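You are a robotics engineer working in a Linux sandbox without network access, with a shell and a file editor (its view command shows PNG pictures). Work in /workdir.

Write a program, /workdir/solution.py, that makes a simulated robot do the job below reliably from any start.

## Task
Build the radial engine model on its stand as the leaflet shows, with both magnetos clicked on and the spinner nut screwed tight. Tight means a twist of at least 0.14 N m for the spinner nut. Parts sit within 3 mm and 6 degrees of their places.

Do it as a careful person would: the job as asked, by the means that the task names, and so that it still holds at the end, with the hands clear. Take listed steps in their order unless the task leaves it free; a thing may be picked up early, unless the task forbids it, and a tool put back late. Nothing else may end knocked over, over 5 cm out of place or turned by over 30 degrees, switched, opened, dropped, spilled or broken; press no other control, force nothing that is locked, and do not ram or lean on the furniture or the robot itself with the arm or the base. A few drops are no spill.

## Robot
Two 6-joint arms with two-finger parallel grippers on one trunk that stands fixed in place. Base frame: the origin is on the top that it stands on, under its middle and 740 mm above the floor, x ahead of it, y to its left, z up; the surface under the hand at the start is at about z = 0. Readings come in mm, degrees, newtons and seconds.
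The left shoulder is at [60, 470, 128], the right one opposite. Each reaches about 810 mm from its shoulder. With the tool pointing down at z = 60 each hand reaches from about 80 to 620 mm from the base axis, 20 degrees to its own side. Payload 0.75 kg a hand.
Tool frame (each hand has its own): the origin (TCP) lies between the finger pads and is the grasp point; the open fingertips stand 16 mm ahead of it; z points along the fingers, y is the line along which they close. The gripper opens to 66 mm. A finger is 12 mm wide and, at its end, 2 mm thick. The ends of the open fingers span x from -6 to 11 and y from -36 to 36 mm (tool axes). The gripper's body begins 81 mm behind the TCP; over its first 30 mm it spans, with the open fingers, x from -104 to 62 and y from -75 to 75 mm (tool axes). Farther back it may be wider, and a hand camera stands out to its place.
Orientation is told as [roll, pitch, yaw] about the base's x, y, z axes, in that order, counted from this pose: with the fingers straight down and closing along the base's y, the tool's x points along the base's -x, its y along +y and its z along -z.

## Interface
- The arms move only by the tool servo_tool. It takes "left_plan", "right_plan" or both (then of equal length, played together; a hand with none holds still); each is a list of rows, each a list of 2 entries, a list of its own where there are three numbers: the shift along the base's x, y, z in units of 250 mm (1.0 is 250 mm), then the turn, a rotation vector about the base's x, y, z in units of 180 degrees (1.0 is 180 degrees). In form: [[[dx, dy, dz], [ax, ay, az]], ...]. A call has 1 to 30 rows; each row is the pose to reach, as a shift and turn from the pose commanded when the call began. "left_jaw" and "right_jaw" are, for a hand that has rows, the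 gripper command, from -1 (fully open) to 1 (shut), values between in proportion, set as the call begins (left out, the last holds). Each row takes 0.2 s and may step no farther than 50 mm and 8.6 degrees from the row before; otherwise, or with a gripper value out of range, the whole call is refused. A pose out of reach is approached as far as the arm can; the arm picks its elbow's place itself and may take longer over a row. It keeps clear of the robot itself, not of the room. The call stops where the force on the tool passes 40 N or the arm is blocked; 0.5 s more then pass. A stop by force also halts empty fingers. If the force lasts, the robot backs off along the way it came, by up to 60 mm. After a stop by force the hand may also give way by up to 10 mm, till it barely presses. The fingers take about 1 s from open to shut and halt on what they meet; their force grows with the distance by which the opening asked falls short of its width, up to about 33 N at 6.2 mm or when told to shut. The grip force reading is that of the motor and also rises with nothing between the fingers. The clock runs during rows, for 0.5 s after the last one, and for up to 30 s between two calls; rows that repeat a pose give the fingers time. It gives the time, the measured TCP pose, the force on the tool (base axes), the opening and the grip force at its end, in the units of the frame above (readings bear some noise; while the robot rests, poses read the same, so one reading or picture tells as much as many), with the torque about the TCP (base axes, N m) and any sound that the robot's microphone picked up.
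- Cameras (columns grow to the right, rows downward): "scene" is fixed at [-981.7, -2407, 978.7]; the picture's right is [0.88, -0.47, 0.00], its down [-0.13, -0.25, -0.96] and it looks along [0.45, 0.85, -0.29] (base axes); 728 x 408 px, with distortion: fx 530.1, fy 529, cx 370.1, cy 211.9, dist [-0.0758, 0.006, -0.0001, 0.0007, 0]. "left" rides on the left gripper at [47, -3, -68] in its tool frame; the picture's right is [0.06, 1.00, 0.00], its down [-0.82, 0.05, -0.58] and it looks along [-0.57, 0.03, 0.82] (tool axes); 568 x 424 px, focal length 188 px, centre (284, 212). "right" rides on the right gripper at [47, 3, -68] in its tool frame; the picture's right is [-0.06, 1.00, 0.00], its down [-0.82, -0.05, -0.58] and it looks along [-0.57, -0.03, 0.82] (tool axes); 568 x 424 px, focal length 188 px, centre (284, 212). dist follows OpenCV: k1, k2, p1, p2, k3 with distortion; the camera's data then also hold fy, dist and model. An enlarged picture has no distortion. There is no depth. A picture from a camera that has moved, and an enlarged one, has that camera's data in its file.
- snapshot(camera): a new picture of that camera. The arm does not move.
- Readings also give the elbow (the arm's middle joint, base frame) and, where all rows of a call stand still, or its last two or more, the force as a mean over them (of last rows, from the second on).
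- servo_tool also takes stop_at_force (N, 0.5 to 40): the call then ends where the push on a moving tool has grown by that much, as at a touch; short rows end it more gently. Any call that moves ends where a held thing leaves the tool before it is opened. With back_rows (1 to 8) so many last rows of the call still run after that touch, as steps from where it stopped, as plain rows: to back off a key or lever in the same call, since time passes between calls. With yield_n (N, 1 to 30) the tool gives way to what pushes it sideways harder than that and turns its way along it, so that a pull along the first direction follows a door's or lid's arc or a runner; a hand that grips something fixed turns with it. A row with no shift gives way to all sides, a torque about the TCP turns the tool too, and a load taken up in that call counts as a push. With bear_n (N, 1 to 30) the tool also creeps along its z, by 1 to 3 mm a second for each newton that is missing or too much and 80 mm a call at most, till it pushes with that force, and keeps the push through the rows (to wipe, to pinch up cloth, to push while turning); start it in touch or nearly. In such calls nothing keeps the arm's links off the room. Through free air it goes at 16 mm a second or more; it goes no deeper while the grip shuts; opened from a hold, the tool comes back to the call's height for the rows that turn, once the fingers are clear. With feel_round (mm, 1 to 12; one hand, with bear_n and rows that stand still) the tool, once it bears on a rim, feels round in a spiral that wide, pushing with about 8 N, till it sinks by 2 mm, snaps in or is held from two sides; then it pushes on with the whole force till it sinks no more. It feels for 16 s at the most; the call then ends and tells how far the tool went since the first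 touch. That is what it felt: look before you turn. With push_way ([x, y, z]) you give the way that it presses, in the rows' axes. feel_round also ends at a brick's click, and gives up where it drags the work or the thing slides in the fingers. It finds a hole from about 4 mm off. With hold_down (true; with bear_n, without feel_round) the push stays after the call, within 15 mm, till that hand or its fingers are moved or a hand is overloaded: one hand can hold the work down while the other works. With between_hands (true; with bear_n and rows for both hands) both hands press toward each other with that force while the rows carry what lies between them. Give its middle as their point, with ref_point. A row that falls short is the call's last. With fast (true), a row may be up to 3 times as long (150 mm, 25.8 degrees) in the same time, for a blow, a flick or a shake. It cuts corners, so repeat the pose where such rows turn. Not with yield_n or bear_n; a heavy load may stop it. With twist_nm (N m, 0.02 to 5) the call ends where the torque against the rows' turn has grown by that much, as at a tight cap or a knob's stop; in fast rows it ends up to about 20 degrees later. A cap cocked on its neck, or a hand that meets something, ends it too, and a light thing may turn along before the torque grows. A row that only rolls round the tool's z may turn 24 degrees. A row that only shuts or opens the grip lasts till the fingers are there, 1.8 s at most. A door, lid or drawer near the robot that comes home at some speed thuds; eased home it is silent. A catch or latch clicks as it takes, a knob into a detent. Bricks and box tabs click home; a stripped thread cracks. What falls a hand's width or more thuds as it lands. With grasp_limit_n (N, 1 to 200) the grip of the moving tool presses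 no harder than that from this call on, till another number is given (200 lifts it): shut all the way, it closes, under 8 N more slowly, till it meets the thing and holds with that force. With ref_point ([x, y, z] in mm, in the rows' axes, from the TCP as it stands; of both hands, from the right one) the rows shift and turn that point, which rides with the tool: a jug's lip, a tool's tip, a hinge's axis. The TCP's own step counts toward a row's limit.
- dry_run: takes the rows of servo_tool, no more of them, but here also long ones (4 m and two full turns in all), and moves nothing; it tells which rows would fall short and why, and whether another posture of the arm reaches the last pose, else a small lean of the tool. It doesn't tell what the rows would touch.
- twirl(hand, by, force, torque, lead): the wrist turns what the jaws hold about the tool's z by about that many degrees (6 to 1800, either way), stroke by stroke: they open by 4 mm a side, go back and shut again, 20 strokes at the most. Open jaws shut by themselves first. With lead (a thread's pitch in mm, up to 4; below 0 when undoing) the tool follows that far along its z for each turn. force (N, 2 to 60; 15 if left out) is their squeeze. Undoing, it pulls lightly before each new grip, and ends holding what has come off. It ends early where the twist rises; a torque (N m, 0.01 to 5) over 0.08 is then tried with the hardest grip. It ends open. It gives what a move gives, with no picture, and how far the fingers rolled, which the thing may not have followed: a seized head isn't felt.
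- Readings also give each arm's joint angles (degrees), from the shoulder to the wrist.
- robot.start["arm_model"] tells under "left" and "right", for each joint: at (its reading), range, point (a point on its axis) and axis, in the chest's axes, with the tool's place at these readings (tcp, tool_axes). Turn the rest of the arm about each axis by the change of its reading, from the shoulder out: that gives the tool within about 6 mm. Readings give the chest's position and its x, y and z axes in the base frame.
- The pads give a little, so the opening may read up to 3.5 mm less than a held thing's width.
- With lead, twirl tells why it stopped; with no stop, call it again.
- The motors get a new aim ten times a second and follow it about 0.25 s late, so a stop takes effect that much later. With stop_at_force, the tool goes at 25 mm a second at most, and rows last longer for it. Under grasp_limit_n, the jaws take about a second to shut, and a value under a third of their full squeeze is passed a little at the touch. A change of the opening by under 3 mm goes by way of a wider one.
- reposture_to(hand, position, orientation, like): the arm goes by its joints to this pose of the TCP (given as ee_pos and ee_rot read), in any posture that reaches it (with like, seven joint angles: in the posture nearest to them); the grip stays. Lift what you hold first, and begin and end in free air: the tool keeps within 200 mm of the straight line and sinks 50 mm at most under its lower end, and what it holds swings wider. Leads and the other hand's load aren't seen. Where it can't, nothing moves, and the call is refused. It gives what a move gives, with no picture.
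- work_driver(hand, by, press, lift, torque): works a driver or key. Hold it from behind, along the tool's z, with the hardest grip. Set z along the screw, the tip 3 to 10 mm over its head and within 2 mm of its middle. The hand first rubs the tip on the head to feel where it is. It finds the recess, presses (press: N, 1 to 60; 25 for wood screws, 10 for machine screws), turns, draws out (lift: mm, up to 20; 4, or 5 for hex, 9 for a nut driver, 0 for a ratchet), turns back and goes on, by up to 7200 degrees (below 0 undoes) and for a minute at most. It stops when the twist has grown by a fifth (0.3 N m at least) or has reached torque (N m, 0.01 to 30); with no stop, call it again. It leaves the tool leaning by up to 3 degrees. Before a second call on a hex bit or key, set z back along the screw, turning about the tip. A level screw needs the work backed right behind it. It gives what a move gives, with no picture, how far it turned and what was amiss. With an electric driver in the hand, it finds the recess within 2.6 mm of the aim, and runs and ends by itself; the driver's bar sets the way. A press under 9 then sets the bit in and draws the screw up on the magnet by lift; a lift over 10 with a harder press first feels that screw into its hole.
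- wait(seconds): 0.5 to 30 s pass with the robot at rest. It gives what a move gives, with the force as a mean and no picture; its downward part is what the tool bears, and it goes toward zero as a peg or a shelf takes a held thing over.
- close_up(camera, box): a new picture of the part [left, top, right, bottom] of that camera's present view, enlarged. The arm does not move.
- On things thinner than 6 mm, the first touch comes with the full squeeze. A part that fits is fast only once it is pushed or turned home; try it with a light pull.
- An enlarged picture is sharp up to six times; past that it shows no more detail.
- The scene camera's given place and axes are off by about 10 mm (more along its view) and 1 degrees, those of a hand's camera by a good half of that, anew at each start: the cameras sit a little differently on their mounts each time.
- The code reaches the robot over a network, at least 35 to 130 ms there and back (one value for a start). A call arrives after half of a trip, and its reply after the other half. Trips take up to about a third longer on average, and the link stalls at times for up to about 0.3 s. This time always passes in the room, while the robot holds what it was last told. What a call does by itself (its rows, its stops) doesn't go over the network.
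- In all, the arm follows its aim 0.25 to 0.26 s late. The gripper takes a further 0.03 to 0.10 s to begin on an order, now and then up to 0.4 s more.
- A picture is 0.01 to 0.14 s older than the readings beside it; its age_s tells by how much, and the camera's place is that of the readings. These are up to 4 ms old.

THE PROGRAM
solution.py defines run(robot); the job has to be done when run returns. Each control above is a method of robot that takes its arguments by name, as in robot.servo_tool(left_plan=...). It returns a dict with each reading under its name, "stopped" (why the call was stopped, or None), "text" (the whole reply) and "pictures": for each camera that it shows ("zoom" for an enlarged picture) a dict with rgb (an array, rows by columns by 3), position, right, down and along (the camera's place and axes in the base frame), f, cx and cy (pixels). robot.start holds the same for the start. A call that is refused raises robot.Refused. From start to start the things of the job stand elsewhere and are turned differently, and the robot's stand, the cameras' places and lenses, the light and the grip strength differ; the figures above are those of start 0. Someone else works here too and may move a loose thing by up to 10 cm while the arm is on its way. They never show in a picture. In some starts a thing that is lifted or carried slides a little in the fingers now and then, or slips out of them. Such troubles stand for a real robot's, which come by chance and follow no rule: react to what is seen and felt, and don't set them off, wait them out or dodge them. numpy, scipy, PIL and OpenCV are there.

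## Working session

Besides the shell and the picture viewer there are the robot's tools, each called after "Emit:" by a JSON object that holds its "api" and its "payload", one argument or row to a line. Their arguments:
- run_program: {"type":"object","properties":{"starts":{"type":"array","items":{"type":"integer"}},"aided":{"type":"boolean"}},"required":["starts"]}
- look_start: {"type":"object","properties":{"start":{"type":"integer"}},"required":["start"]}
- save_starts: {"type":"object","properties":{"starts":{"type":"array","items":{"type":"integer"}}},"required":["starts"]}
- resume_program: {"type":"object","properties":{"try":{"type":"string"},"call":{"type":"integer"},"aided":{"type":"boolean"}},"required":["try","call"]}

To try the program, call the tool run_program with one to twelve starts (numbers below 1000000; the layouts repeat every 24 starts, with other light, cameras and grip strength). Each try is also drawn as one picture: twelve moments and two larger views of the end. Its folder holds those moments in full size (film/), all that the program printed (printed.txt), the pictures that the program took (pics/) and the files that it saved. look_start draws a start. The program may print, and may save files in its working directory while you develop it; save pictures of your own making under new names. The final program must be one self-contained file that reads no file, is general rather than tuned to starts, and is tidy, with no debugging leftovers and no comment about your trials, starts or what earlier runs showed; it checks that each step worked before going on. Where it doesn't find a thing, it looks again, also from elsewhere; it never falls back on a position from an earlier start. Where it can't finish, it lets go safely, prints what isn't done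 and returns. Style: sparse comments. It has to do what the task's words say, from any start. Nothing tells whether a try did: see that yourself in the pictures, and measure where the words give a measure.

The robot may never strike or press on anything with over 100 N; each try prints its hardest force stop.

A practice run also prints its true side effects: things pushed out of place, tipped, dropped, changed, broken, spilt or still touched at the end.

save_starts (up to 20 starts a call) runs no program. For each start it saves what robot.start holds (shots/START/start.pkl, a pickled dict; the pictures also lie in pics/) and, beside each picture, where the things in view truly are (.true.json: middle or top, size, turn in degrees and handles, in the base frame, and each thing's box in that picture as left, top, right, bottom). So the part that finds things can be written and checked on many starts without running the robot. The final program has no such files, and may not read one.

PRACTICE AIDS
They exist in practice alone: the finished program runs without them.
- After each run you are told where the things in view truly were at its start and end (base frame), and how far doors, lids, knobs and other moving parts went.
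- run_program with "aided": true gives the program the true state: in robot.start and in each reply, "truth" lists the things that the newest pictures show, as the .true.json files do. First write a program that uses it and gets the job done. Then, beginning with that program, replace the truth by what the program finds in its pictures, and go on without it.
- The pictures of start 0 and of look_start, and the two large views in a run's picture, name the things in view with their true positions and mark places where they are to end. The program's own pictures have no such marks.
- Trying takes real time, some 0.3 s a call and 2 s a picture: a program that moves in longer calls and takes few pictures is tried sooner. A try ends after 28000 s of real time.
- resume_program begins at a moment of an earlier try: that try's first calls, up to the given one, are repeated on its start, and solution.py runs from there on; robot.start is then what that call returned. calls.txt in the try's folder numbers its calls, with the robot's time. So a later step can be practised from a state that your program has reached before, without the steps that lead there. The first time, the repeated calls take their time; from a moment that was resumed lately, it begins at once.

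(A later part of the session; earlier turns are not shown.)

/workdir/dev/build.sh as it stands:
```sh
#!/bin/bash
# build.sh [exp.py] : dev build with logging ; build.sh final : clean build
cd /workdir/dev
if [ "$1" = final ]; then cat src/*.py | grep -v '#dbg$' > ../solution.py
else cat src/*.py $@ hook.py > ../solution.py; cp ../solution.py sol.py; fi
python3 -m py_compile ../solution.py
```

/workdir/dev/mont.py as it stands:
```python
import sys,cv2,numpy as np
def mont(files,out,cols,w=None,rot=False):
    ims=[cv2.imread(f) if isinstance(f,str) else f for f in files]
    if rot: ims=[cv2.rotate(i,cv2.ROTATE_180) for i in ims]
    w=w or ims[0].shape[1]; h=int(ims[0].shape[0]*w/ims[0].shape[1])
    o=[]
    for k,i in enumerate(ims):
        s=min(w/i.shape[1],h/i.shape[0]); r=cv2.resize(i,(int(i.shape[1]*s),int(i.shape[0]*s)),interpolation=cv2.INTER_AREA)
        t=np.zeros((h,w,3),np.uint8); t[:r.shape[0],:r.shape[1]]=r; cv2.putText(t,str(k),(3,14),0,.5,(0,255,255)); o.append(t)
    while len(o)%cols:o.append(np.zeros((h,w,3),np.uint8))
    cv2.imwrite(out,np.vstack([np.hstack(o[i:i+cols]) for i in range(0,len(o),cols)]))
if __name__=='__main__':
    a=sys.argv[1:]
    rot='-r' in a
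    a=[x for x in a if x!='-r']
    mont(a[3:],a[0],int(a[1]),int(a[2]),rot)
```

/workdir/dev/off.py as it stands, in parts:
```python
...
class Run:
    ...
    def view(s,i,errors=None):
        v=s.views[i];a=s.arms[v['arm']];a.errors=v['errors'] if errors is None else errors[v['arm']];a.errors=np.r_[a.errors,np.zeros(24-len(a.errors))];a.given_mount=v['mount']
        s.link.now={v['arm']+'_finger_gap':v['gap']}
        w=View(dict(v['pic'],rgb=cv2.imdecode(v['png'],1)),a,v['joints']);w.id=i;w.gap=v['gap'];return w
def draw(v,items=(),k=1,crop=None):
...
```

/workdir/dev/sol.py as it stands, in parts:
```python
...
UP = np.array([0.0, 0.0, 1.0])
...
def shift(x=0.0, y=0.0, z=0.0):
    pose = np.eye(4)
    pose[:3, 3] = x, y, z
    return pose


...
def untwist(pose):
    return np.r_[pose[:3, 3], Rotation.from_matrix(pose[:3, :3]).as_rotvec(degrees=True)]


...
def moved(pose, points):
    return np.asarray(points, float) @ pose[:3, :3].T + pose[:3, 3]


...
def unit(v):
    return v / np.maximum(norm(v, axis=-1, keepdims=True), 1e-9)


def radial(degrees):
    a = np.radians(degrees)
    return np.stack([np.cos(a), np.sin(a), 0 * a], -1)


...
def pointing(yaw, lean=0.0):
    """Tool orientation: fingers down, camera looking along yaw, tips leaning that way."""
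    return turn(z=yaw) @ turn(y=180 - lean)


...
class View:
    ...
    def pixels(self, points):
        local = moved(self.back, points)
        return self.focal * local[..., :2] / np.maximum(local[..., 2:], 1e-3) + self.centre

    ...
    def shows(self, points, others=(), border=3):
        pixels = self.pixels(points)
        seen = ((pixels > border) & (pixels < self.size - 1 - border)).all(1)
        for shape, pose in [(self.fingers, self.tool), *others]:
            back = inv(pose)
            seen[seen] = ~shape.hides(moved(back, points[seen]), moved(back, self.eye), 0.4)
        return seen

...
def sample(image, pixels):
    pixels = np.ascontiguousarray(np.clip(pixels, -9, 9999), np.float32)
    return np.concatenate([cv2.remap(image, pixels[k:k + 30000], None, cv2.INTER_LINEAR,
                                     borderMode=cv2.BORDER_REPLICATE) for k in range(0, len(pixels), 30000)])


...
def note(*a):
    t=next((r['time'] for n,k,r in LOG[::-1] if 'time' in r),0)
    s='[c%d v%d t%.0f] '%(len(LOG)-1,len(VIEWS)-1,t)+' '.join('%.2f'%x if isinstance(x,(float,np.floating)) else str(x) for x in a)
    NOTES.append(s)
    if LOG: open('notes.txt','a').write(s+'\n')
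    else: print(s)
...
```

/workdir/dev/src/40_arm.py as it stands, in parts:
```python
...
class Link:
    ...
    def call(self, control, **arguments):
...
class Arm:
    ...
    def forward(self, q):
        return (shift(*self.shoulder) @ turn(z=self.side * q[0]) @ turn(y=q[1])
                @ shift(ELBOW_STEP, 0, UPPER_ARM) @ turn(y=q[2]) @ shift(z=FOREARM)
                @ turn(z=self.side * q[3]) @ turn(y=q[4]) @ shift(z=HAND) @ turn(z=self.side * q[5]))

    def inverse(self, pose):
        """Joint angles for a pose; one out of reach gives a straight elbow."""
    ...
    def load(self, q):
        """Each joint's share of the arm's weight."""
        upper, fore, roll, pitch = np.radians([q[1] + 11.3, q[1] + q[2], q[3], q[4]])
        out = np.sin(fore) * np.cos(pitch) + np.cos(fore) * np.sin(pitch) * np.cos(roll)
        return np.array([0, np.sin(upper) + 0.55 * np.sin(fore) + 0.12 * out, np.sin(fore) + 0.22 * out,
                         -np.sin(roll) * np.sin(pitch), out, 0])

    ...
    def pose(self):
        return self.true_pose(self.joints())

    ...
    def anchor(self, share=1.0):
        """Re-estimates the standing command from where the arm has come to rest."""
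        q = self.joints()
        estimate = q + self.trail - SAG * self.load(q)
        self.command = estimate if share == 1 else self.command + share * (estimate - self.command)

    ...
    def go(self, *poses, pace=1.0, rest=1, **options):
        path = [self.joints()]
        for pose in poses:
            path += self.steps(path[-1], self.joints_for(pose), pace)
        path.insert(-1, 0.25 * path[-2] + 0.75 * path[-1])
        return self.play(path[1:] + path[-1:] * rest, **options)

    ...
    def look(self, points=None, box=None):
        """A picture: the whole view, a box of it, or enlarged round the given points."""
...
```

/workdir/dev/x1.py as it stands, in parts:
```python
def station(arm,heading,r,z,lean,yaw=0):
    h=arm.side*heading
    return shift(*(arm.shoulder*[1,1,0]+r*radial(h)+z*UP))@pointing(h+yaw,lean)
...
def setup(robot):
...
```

View /workdir/dev/m.png

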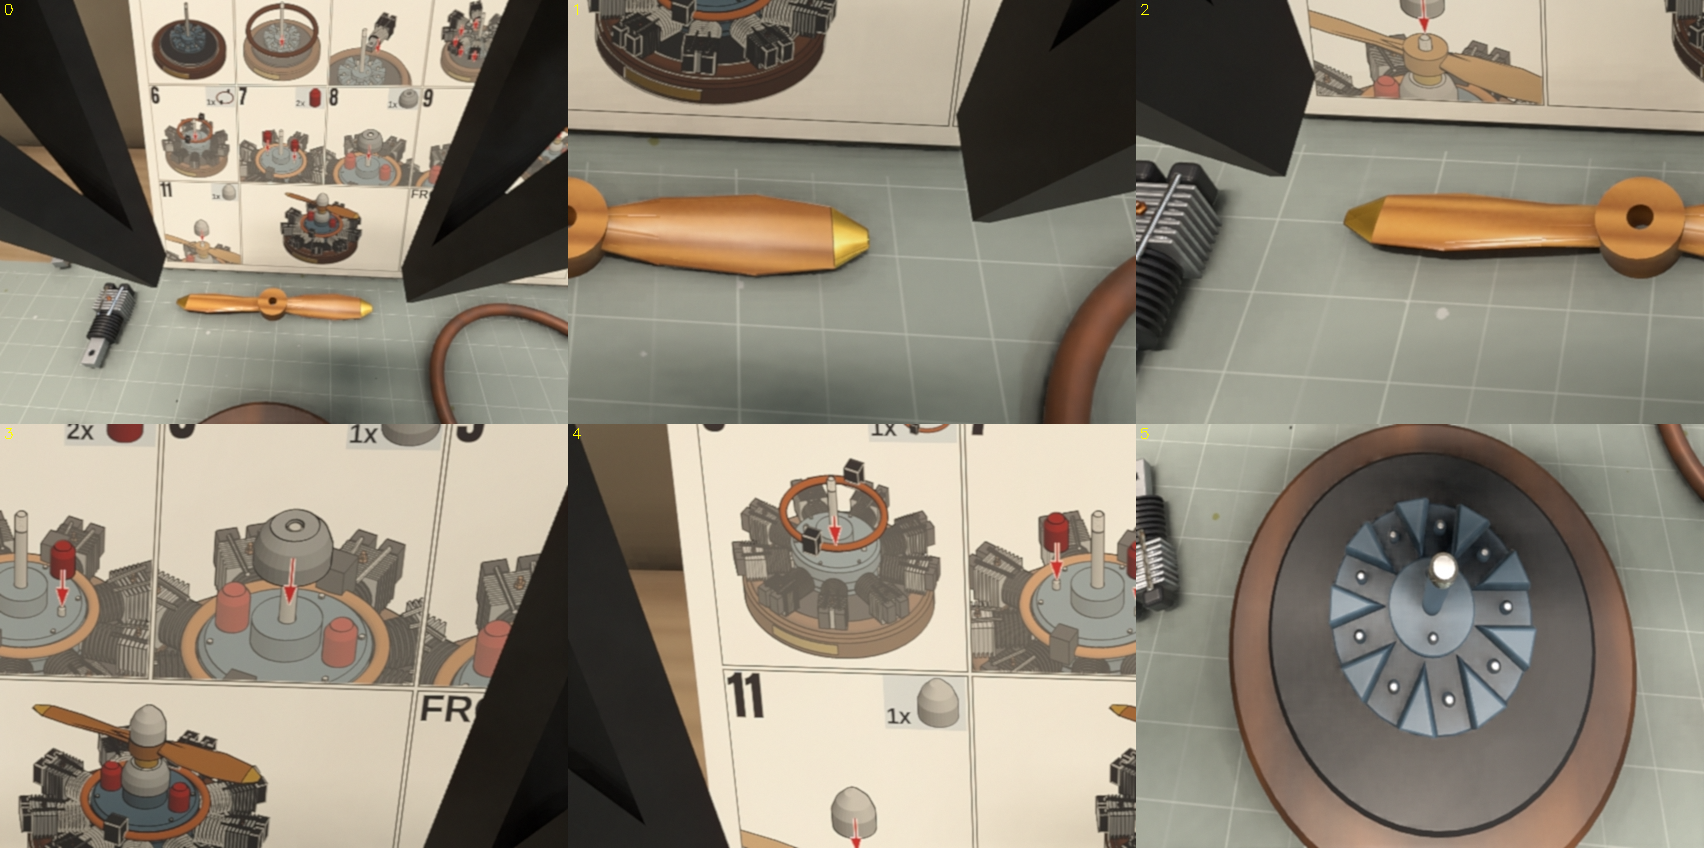

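```bash
cd /workdir/dev; cat > t.py <<'E'
from off import *
r=Run('008');E=pickle.load(open('o11.pkl','rb'));print(type(E),E if not isinstance(E,dict) else E.keys())
st=r.extra['standpose'];print(untwist(st))
ims=[]
for i in r.extra['stand']:
    v=r.view(i,r.extra['errors'])
    a,z=np.meshgrid(np.arange(0,360,.25),np.arange(24,-4,-.4))
    P=moved(st,90*radial(a)+z[...,None]*UP)
    im=sample(v.rgb,v.pixels(P));vis=((v.eye-P)*(radial(a)@st[:3,:3].T)).sum(2)>0
    ims.append((im*vis[...,None])[...,::-1].astype(np.uint8))
cv2.imwrite('m.png',np.vstack(ims))
# ortho
X,Y=np.meshgrid(np.arange(850,-100,-1.25),np.arange(900,-900,-1.25),indexing='ij');P=np.stack([X,Y,0*X],-1);best=np.zeros(X.shape);out=np.zeros(X.shape+(3,))
for i in r.extra['survey']:
    v=r.view(i,r.extra['errors']);s=v.shows(P.reshape(-1,3)).reshape(X.shape)*unit(v.eye-P)[...,2]
    m=s>best;out[m]=sample(v.rgb,v.pixels(P))[m];best[m]=s[m]
cv2.imwrite('m2.png',out[...,::-1])
E
python3 t.py; cat ../runs/008_start3/notes.txt | head -30
```

```text
<class 'tuple'> ({'rb': 90.06078913616165, 'z0': 0, 'zb1': 18.172376111002958, 'rb2': 87.22601110337584, 'zb2': 21.63191442147282, 'rp': 71.34584265850546, 'zp1': 25.170370289116693, 'rp2': 69.21167739187494, 'zp2': 27.602847212629296, 'rd': 41.89601023069528, 'zd0': 35.972319793155506, 'zd1': 40.41911822102552, 'wi': 18.95140342437883, 'wo': 40.57622653238602, 'ww': 7.9415880449237415, 'wti': 22.896849411875056, 'wto': 41.32166623517372, 'wtw': 6.629992271106132, 'zw': 50.85504682903631, 'rh': 17.439635264035434, 'zh': 50.953460188185694, 'pr': 31.065892094699628, 'pd': 2.345687519188969, 'kr': 11.533574790115729, 'kd': 2.016292500526914, 'rs': 3.842072958402819, 'rs2': 2.993691245921834, 'zs2': 137.65320223042696}, {'left': array([-0.94,  0.39,  0.16,  2.96,  1.37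,  1.36, -0.  ,  0.07,  0.09, -0.13, -0.09, -0.  ,  0.94,  1.33,  1.52, -0.79,  0.25,  0.05,  0.08,  1.57, -1.44, -0.42, -0.54,  0.  ]), 'right': array([-0.68, -0.05,  0.04,  2.11,  1.6 , -0.13, -0.  ,  0.  ,  0.01,  0.04, -0.15, -0.  ,  4.18, -2.12, -1.18, -0.86, -0.  , -0.14, -0.08, -1.56, -2.  ,  0.14,  0.03, -0.  ])})
[324.85 128.92   0.     0.     0.    30.14]
[c3 v0 t7] spot 0.25 [340. 124.]
[c4 v1 t7] 0.73 [339.73 128.05   4.36  -0.04  -2.83  28.  ]
[c6 v2 t10] left 325 0.73 [-11.06   2.42   5.28  -0.02  -3.07  -0.77]
[c8 v3 t13] left 265 0.74 [ 2.94  1.11 -1.94  0.15 -0.84  0.08]
[c10 v4 t17] left 250 0.74 [-0.38 -0.52  0.25  0.09  0.41 -0.16]
[c12 v5 t22] left 250 0.74 [-0.58  0.49  0.04  0.11  0.08  0.02]
[c21 v9 t33] left 265 0.75 [ 0.38 -0.21  0.01  0.14  0.3   0.04]
[c23 v10 t37] left 250 0.74 [-0.64  0.74 -0.13  0.2   0.16 -0.  ]
[c26 v11 t45] right 370 0.73 [15.69  5.11  7.17 -1.15 -1.53  1.99]
[c28 v12 t48] right 295 0.76 [-1.27  4.03  1.35  0.81 -0.11  0.22]
[c28 v12 t48] skip -60
[c30 v13 t52] right 250 0.76 [ 1.51  1.24 -0.04  0.12  0.01 -0.05]
[c39 v17 t63] right 295 0.76 [ 0.52  1.16 -0.18 -0.1   0.1  -0.06]
[c39 v17 t63] skip 60
[c40 v17 t67] [-1.05 -0.39  0.45  2.9   1.28  1.35 -0.    0.16  0.   -0.33  0.09 -0.    0.85  0.74  1.98 -0.88  0.28  0.11] [-0.78 -0.55  0.48  2.12  1.5  -0.25 -0.    0.14 -0.02  0.16 -0.13  0.    3.81 -3.78 -0.52 -0.94  0.03 -0.05] [324.85 128.92   0.     0.     0.    30.14] [3.33 1.53 2.16 1.68 2.52 3.9  3.02 1.39 1.08 1.56 1.36]
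[c195 v99 t366] real s 214.45 cpu 8.88[ WARN:0@5.459] global loadsave.cpp:1063 imwrite_ Unsupported depth image for selected encoder is fallbacked to CV_8U.
```

View /workdir/dev/m.png

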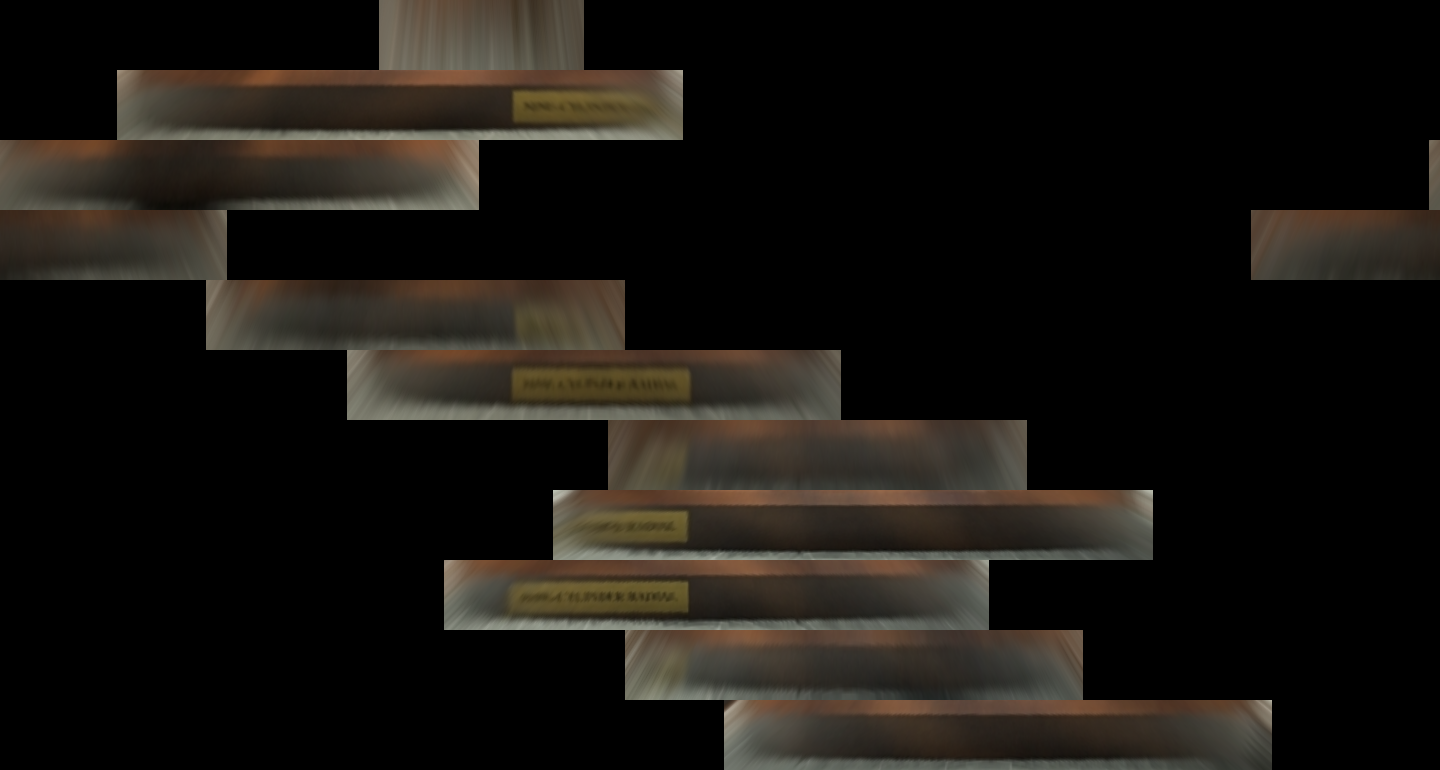

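View /workdir/dev/m2.png

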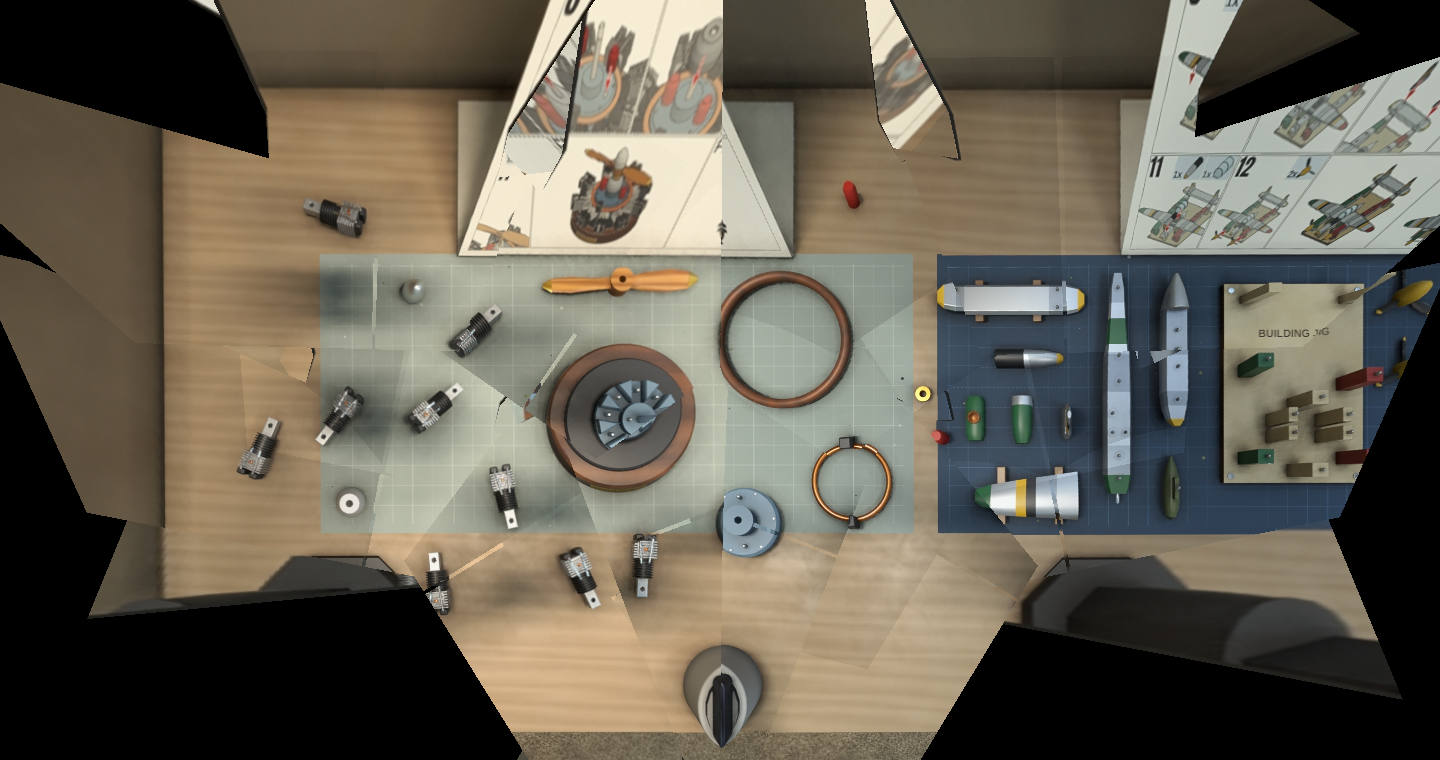

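```bash
cd /workdir/dev; cat > x3.py <<'E'
def run(robot):
    link,L,R,cal=setup(robot)
    EXTRA['hand']=[];EXTRA['base']=[];EXTRA['leaf']=[]
    R.go(shift(300,-120,270)@pointing(80,50),rest=2);R.anchor()
    for yaw,lean,g in[(0,0,66),(-90,0,66),(-90,0,20),(90,0,20),(-75,85,20)]:
        L.go(shift(330,200,230)@pointing(yaw,lean),rest=2,gap=g);L.anchor()
        v=R.look(moved(L.pose(),list(itertools.product((-110,70),(-80,80),(20,-220)))));EXTRA['hand'].append((v.id,L.pose(),L.gap))
    for h in 0,45,80:
        L.go(station(L,h,260,250,0),rest=2)
        EXTRA['base'].append(R.look(L.shoulder*[1,1,0]+list(itertools.product((-130,130),(-100,100),(0,260)))).id)
    L.go(station(L,0,260,250,0))
    for p in[shift(300,-120,270)@pointing(40,40),shift(420,-250,200)@pointing(60,45),shift(250,20,250)@pointing(25,40)]:
        R.go(p,rest=2);R.anchor();EXTRA['leaf'].append(R.look(list(itertools.product((520,730),(-110,340),(0,380)))).id)
    for r,lean,yaw in[(150,0,0),(130,0,0),(110,0,0),(130,-15,0),(110,-15,0),(130,0,90),(150,0,90),(130,0,160),(150,0,160),(170,0,160),(130,20,160)]:
        L.anchor();p=L.forward(L.inverse(station(L,60,r,20,lean,yaw)));s=L.forward(L.command)
        o=link.call('dry_run',left_plan=[[((p[:3,3]-s[:3,3])/250).tolist(),(untwist(p@inv(s))[3:]/180).tolist()]]);note(r,lean,yaw,L.inverse(p))
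E
./build.sh x1.py x3.py; python3 - <<'E'
import json,glob,numpy as np
o=[]
for s in range(24):
    T={}
    for f in glob.glob(f'/workdir/shots/{s}/pics/*.true.json'):
        for t in json.load(open(f))['things']: T[(t['name'],tuple(t['centre']))]=t
    for t in T.values():
        c=np.array(t['centre'][:2])
        for b in ((60,470),(60,-470),(0,0)):
            d=c-b
            if np.hypot(*d)<(200 if b[0] else 150): o.append((round(np.hypot(*d)),b,s,t['name'],round((t['yaw']-np.degrees(np.arctan2(d[1],d[0]))+180)%360-180)))
for x in sorted(o):print(x)
E
```

```text
(110, (0, 0), 6, 'engine cylinder', 39)
(122, (60, 470), 23, 'engine cylinder', 99)
(128, (0, 0), 10, 'front crankcase', -45)
(135, (60, 470), 3, 'engine cylinder', -116)
(137, (0, 0), 0, 'front crankcase', 85)
(138, (0, 0), 16, 'engine cylinder', -98)
(140, (60, 470), 17, 'engine cylinder', -4)
(141, (0, 0), 21, 'engine cylinder', -120)
(143, (0, 0), 14, 'front crankcase', -54)
(143, (60, 470), 19, 'engine cylinder', -99)
(144, (0, 0), 8, 'ignition ring', -156)
(144, (0, 0), 20, 'front crankcase', 8)
(146, (60, 470), 9, 'engine cylinder', 36)
(146, (60, 470), 14, 'gear housing', -105)
(147, (0, 0), 15, 'front crankcase', 35)
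(152, (60, 470), 5, 'engine cylinder', -93)
(157, (60, 470), 5, 'engine cylinder', -109)
(164, (60, 470), 8, 'engine cylinder', 44)
(165, (60, 470), 12, 'engine cylinder', -81)
(165, (60, 470), 22, 'engine cylinder', 64)
(169, (60, 470), 17, 'engine cylinder', -18)
(170, (60, 470), 3, 'gear housing', 168)
(179, (60, 470), 18, 'engine cylinder', 91)
(180, (60, 470), 1, 'engine cylinder', 64)
(182, (60, 470), 0, 'engine cylinder', -128)
(184, (60, 470), 6, 'gear housing', 177)
(185, (60, 470), 8, 'engine cylinder', 87)
(190, (60, 470), 8, 'engine cylinder', 41)
(190, (60, 470), 20, 'engine cylinder', -90)
(191, (60, 470), 6, 'engine cylinder', 67)
(197, (60, 470), 18, 'engine cylinder', 63)
(197, (60, 470), 21, 'engine cylinder', 166)
(198, (60, -470), 22, 'ignition ring', 70)
(199, (60, 470), 1, 'engine cylinder', 137)
```

Emit:
{"api": "run_program", "payload": {
  "starts": [5]
}}

```text
start 5: the program ran to its end; ended at 125 s after 78 calls; force stops 0; side effects: none; picture: runs/009_start5/film.png
truly, at the start (base frame, mm): engine stand middle [314.0, 117.0, 69.0], turned 92.0 degrees; exhaust ring middle [421.0, -115.0, 6.0], turned -97.0 degrees; engine cylinder middle [272.0, -38.0, 15.0], turned -74.0 degrees; engine cylinder middle [158.0, 185.0, 15.0], turned 124.0 degrees; engine cylinder middle [401.0, 502.0, 15.0], turned -9.0 degrees; engine cylinder middle [358.0, 376.0, 15.0], turned 21.0 degrees; engine cylinder middle [455.0, 293.0, 15.0], turned -143.0 degrees; engine cylinder middle [204.0, 421.0, 15.0], turned -112.0 degrees; engine cylinder middle [113.0, 322.0, 15.0], turned -179.0 degrees; engine cylinder middle [352.0, 246.0, 15.0], turned 177.0 degrees; engine cylinder middle [259.0, 291.0, 15.0], turned -3.0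 degrees; front crankcase middle [188.0, -93.0, 15.0], turned -96.0 degrees; ignition ring middle [159.0, -242.0, 10.0], turned 2.0 degrees; gear housing middle [366.0, 303.0, 11.0], turned 127.0 degrees; brass spacer middle [371.0, -298.0, 6.0], turned 177.0 degrees; wooden propeller middle [496.0, 109.0, 7.0], turned 94.0 degrees
truly, at the end (base frame, mm): engine stand middle [314.0, 117.0, 69.0], turned 92.0 degrees; exhaust ring middle [421.0, -115.0, 6.0], turned -97.0 degrees; engine cylinder middle [272.0, -38.0, 15.0], turned -74.0 degrees; engine cylinder middle [158.0, 185.0, 15.0], turned 124.0 degrees; engine cylinder middle [401.0, 502.0, 15.0], turned -9.0 degrees; engine cylinder middle [358.0, 376.0, 15.0], turned 21.0 degrees; engine cylinder middle [455.0, 293.0, 15.0], turned -143.0 degrees; engine cylinder middle [204.0, 421.0, 15.0], turned -112.0 degrees; engine cylinder middle [113.0, 322.0, 15.0], turned -179.0 degrees; engine cylinder middle [352.0, 246.0, 15.0], turned 177.0 degrees; engine cylinder middle [259.0, 291.0, 15.0], turned -3.0 degrees; front crankcase middle [188.0, -93.0, 15.0], turned -96.0 degrees; ignition ring middle [159.0, -242.0, 10.0], turned 2.0 degrees; gear housing middle [366.0, 303.0, 11.0], turned 127.0 degrees; brass spacer middle [371.0, -298.0, 6.0], turned 177.0 degrees; wooden propeller middle [496.0, 109.0, 7.0], turned 94.0 degrees
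```

```bash
cd /workdir/dev; cat ../runs/009*/notes.txt | cut -c1-330; cat > t.py <<'E'
from off import *
r=Run('009');ims=[]
def grid(im,xs,ys):
    im=np.ascontiguousarray(im[...,::-1]).astype(np.float32);im=(255*(im/255)**.5).astype(np.uint8)
    for j,x in enumerate(xs):
        if x%20==0: im[::4,j]=(0,255,255);cv2.putText(im,str(int(x)),(j-10,10),0,.33,(0,0,255))
    for j,y in enumerate(ys):
        if y%20==0: im[j,::4]=(0,255,255);cv2.putText(im,str(int(y)),(0,j),0,.33,(0,0,255))
    return im
for k,(i,T,g) in enumerate(r.extra['hand']):
    v=r.view(i);xs=np.arange(-130,130,.5);ys=np.arange(-230,30,.5) if k<4 else xs
    A,B=np.meshgrid(xs,ys);P=np.stack([0*A,A,B] if k==0 else [A,0*A,B] if k<4 else [B,A,0*A-95],-1)
    ims.append(grid(sample(v.rgb,v.pixels(moved(T,P))),xs,ys))
ims+=[draw(r.view(i)) for i in r.extra['base'][::2]+r.extra['leaf'][:2]]
mont(ims,'m.png',3,520)
E
python3 t.py
```

```text
[c3 v0 t7] spot 0.25 [296. 100.]
[c4 v1 t7] 0.74 [295.34  97.51  -3.95  -2.79   4.48  13.76]
[c5 v1 t10]   > servo_tool stopped in row 8 (left hand): the arm was blocked (upper arm on something outside); the commanded pose is now the measured one the left upper arm leant on something, up to 47 N | hardest press of base, trunk or arm so far: 45 N | stops so far: 1 | stopped in row 8 (left hand): the arm was blocked (uppe
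[c6 v2 t10] left 325 0.77 [12.1   5.29 -3.57 -1.84  5.25  1.25]
[c7 v2 t13]   > servo_tool None hardest press of base, trunk or arm so far: 45 N | stops so far: 1
[c8 v3 t13] left 265 0.74 [-8.15 -1.57 -0.1   0.    0.11  0.19]
[c9 v3 t17]   > servo_tool None hardest press of base, trunk or arm so far: 45 N | stops so far: 1
[c10 v4 t17] left 250 0.75 [-0.09  0.21 -0.45  0.01  0.09 -0.04]
[c11 v4 t22]   > servo_tool None hardest press of base, trunk or arm so far: 45 N | stops so far: 1
[c12 v5 t22] left 250 0.74 [-0.5   0.27  0.09  0.03  0.09  0.  ]
[c13 v5 t24]   > servo_tool None hardest press of base, trunk or arm so far: 45 N | stops so far: 1
[c15 v6 t26]   > servo_tool None hardest press of base, trunk or arm so far: 45 N | stops so far: 1
[c17 v7 t27]   > servo_tool None hardest press of base, trunk or arm so far: 45 N | stops so far: 1
[c19 v8 t30]   > servo_tool None hardest press of base, trunk or arm so far: 45 N | stops so far: 1
[c20 v8 t32]   > servo_tool None hardest press of base, trunk or arm so far: 45 N | stops so far: 1
[c21 v9 t32] left 265 0.77 [-0.18 -0.24 -0.3   0.01  0.02  0.03]
[c22 v9 t36]   > servo_tool None hardest press of base, trunk or arm so far: 45 N | stops so far: 1
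[c23 v10 t36] left 250 0.75 [ 0.41  0.05 -0.01 -0.1  -0.14 -0.06]
[c24 v10 t40]   > servo_tool None hardest press of base, trunk or arm so far: 45 N | stops so far: 1
[c25 v10 t44]   > servo_tool None hardest press of base, trunk or arm so far: 45 N | stops so far: 1
[c26 v11 t44] right 370 0.73 [-14.53 -13.68   8.17   2.22   3.37  -3.68]
[c27 v11 t47]   > servo_tool None hardest press of base, trunk or arm so far: 45 N | stops so far: 1
[c28 v12 t47] right 295 0.75 [-4.96  3.26 -7.93 -0.01  1.07  0.69]
[c28 v12 t47] skip -60
[c29 v12 t51]   > servo_tool None hardest press of base, trunk or arm so far: 45 N | stops so far: 1
[c30 v13 t51] right 250 0.73 [ 0.86 -1.02 -0.86  0.06  0.07  0.01]
[c31 v13 t53]   > servo_tool None hardest press of base, trunk or arm so far: 45 N | stops so far: 1
[c33 v14 t55]   > servo_tool None hardest press of base, trunk or arm so far: 45 N | stops so far: 1
[c35 v15 t57]   > servo_tool None hardest press of base, trunk or arm so far: 45 N | stops so far: 1
[c37 v16 t59]   > servo_tool None hardest press of base, trunk or arm so far: 45 N | stops so far: 1
[c38 v16 t62]   > servo_tool None hardest press of base, trunk or arm so far: 45 N | stops so far: 1
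[c39 v17 t62] right 295 0.73 [-0.47 -0.37  0.1  -0.02  0.05  0.03]
[c39 v17 t62] skip 60
[c40 v17 t66]   > servo_tool None hardest press of base, trunk or arm so far: 45 N | stops so far: 1
[c40 v17 t66] [  1.49   0.24   0.31  -4.79   0.09  -1.07  -0.     0.08   0.01   0.06  -0.12  -0.    -0.96  -2.52 -11.14  -0.23  -0.01   0.1   -0.11  -3.42  -0.77   0.09  -0.28  -0.  ] [ 1.26  0.04  0.71 -4.1  -0.38  0.5   0.   -0.05  0.01 -0.22  0.    0.    2.79 -1.35  5.4  -0.31 -0.14 -0.15  0.12  3.43 -2.75 -0.03 -0.18  0.  ] 
[c41 v17 t71]   > servo_tool None hardest press of base, trunk or arm so far: 45 N | stops so far: 1
[c42 v17 t74]   > servo_tool None hardest press of base, trunk or arm so far: 45 N | stops so far: 1
[c44 v18 t78]   > servo_tool None hardest press of base, trunk or arm so far: 45 N | stops so far: 1
[c46 v19 t80]   > servo_tool None hardest press of base, trunk or arm so far: 45 N | stops so far: 1
[c48 v20 t86]   > servo_tool None hardest press of base, trunk or arm so far: 45 N | stops so far: 1
[c49 v20 t87]   > servo_tool None hardest press of base, trunk or arm so far: 45 N | stops so far: 1
[c51 v21 t94]   > servo_tool None hardest press of base, trunk or arm so far: 45 N | stops so far: 1
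[c52 v21 t98]   > servo_tool None hardest press of base, trunk or arm so far: 45 N | stops so far: 1
[c54 v22 t104]   > servo_tool None hardest press of base, trunk or arm so far: 45 N | stops so far: 1
[c55 v22 t105]   > servo_tool None hardest press of base, trunk or arm so far: 45 N | stops so far: 1
[c57 v23 t108]   > servo_tool None hardest press of base, trunk or arm so far: 45 N | stops so far: 1
[c59 v24 t111]   > servo_tool None hardest press of base, trunk or arm so far: 45 N | stops so far: 1
[c61 v25 t114]   > servo_tool None hardest press of base, trunk or arm so far: 45 N | stops so far: 1
[c62 v25 t117]   > servo_tool None hardest press of base, trunk or arm so far: 45 N | stops so far: 1
[c64 v26 t120]   > servo_tool None hardest press of base, trunk or arm so far: 45 N | stops so far: 1
[c66 v27 t124]   > servo_tool None hardest press of base, trunk or arm so far: 45 N | stops so far: 1
[c68 v28 t124]   > dry_run None every row is in reach
[c68 v28 t124] 150 0 0 [ 60.   -23.98 157.51   0.    46.47   0.  ]
[c69 v28 t124]   > dry_run None left hand would fall short: row 1 (row 1: the arm would meet the robot's body; short by 45.0 mm and 9.0 degrees; no clear posture reaches the last pose from here; it does with the tool turned by [13.0, 8.0, 0.0] degrees about the base axes)
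[c69 v28 t124] 130 0 0 [ 60.   -29.18 160.8    0.    48.38   0.  ]
[c70 v28 t124]   > dry_run None left hand would fall short: row 1 (row 1: the arm would meet the robot's body; short by 87.0 mm and 16.0 degrees; no clear posture reaches the last pose from here)
[c70 v28 t124] 110 0 0 [ 60.   -35.11 163.9    0.    51.2   -0.  ]
[c71 v28 t124]   > dry_run None every row is in reach
[c71 v28 t124] 130 -15 0 [ 60.   -15.37 152.58  -0.    57.79   0.  ]
[c72 v28 t124]   > dry_run None left hand would fall short: row 1 (row 1: the arm would meet the robot's body; short by 89.0 mm and 17.0 degrees; no clear posture reaches the last pose from here)
[c72 v28 t124] 110 -15 0 [ 60.   -19.64 156.16   0.    58.49  -0.  ]
[c73 v28 t124]   > dry_run None left hand would fall short: row 1 (row 1: the arm would meet the robot's body; short by 81.0 mm and 7.0 degrees; no clear posture reaches the last pose from here; it does with the tool turned by [26.0, 15.0, 0.0] degrees about the base axes)
[c73 v28 t124] 130 0 90 [ 60.   -29.18 160.8    0.    48.38  90.  ]
[c74 v28 t124]   > dry_run None left hand would fall short: row 1 (row 1: the arm would meet the robot's body; short by 16.0 mm and 1.0 degrees; no clear posture reaches the last pose from here; it does with the tool turned by [4.0, 15.0, 0.0] degrees about the base axes)
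[c74 v28 t124] 150 0 90 [ 60.   -23.98 157.51   0.    46.47  90.  ]
[c75 v28 t124]   > dry_run None left hand would fall short: row 1 (row 1: the arm would meet the robot's body; short by 79.0 mm and 23.0 degrees; no clear posture reaches the last pose from here; it does with the tool turned by [9.0, 12.0, 0.0] degrees about the base axes)
[c75 v28 t124] 130 0 160 [ 60.   -29.18 160.8    0.    48.38 160.  ]
[c76 v28 t124]   > dry_run None every row is in reach
[c76 v28 t124] 150 0 160 [ 60.   -23.98 157.51   0.    46.47 160.  ]
[c77 v28 t124]   > dry_run None every row is in reach
[c77 v28 t124] 170 0 160 [ 60.   -19.34 154.06   0.    45.28 160.  ]
[c78 v28 t124]   > dry_run None left hand would fall short: row 1 (row 1: the arm would meet the robot's body; short by 74.0 mm and 23.0 degrees; another posture of the arm reaches the last pose)
[c78 v28 t124] 130 20 160 [ 66.86 -11.51 150.44  -5.12  60.68 170.14]
[c78 v28 t124] real s 84.59 cpu 6.89
```

View /workdir/dev/m.png

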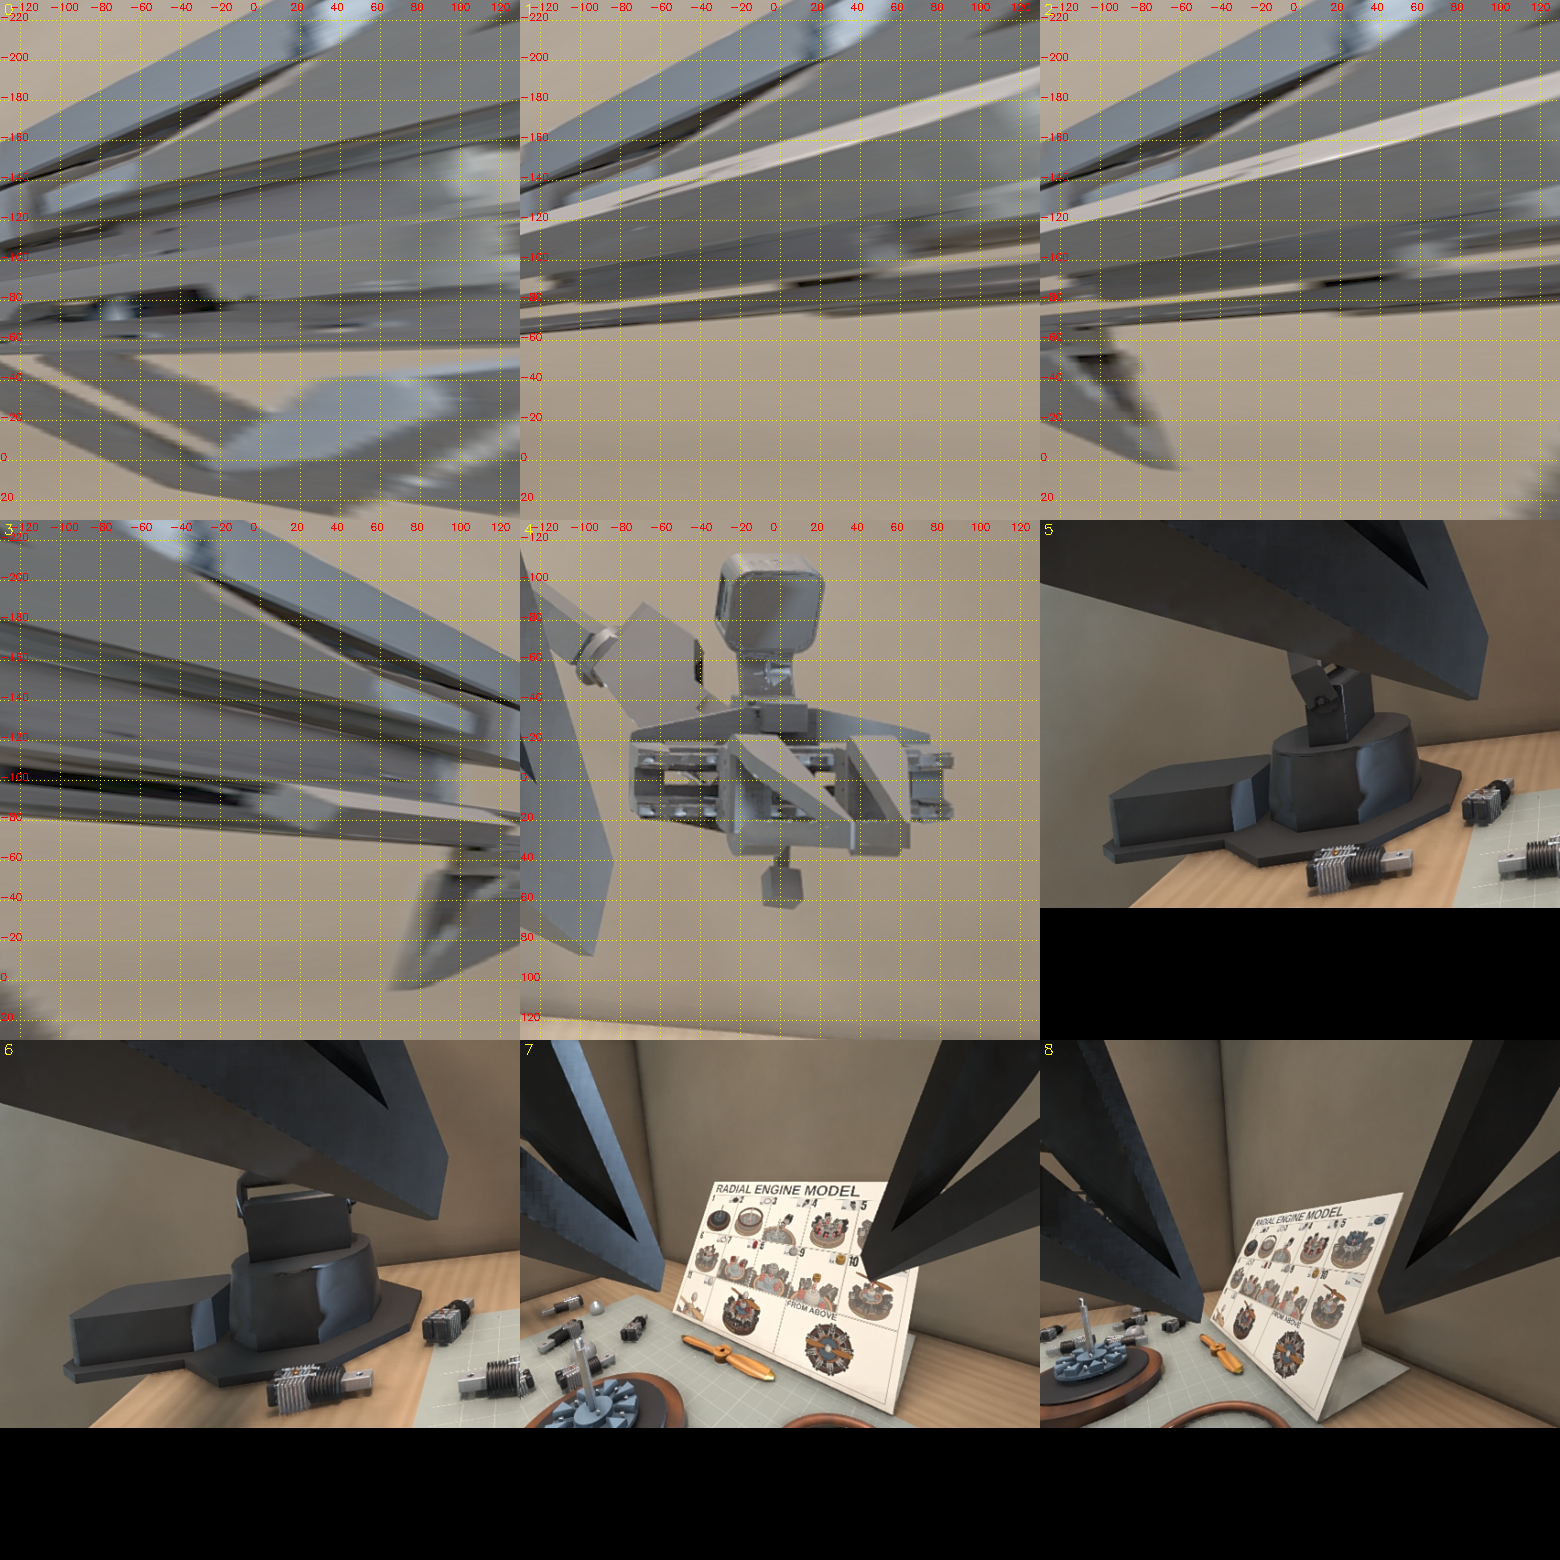

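```bash
cd /workdir/dev; sed -i 's/\[0\*A,A,B\] if k==0 else \[A,0\*A,B\] if k<4/[A,0*A,B] if k==0 else [0*A,A,B] if k<4/; s/^ims+=.*/ims=ims[:4]+[cv2.imread(sorted(glob.glob(r.dir+"\/film\/*"))[k]) for k in(1,-1)];print(r.log[5][2]["text"])/' t.py; python3 t.py; ls ../runs/009*/film
```

```text
time: 9.7
left_ee_pos: [187.0, 253.9, 183.1]
left_ee_rot: [0.1, -22.2, -57.3]
left_force: [-1.7, 0.6, -4.0]
left_wrist_torque: [-0.06, -0.05, 0.06]
left_finger_gap: 66.0
left_gripper_force: 0.0
left_joint angles: [60.7, -34.7, 0.0, 132.5, -1.7, 60.1, 4.0]
left_elbow: [0.2, 577.0, 410.4]
right_ee_pos: [310.6, -402.2, 248.6]
right_ee_rot: [0.0, 0.0, 14.9]
right_force: [2.3, 1.4, 1.5]
right_wrist_torque: [0.01, 0.04, -0.02]
right_finger_gap: 66.1
right_gripper_force: 0.0
right_joint angles: [15.1, -18.7, 0.0, 105.5, 0.0, 93.3, 0.1]
right_elbow: [23.1, -479.9, 430.9]
left joints allow a turn about the tool's z of: [180.0, -170.0]
the left upper arm leant on something, up to 47 N
chest position: [-0.1, 0.0, 128.1]
chest axes: [[1.0, 0.0, 0.0], [0.0, 1.0, 0.0], [0.0, 0.0, 1.0]]
hardest press of base, trunk or arm so far: 45 N
stops so far: 1
stopped in row 8 (left hand): the arm was blocked (upper arm on something outside); the commanded pose is now the measured one
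00_0s.png
01_13s.png
02_22s.png
03_32s.png
04_47s.png
05_59s.png
06_66s.png
07_80s.png
08_94s.png
09_111s.png
10_117s.png
11_125s.png
```

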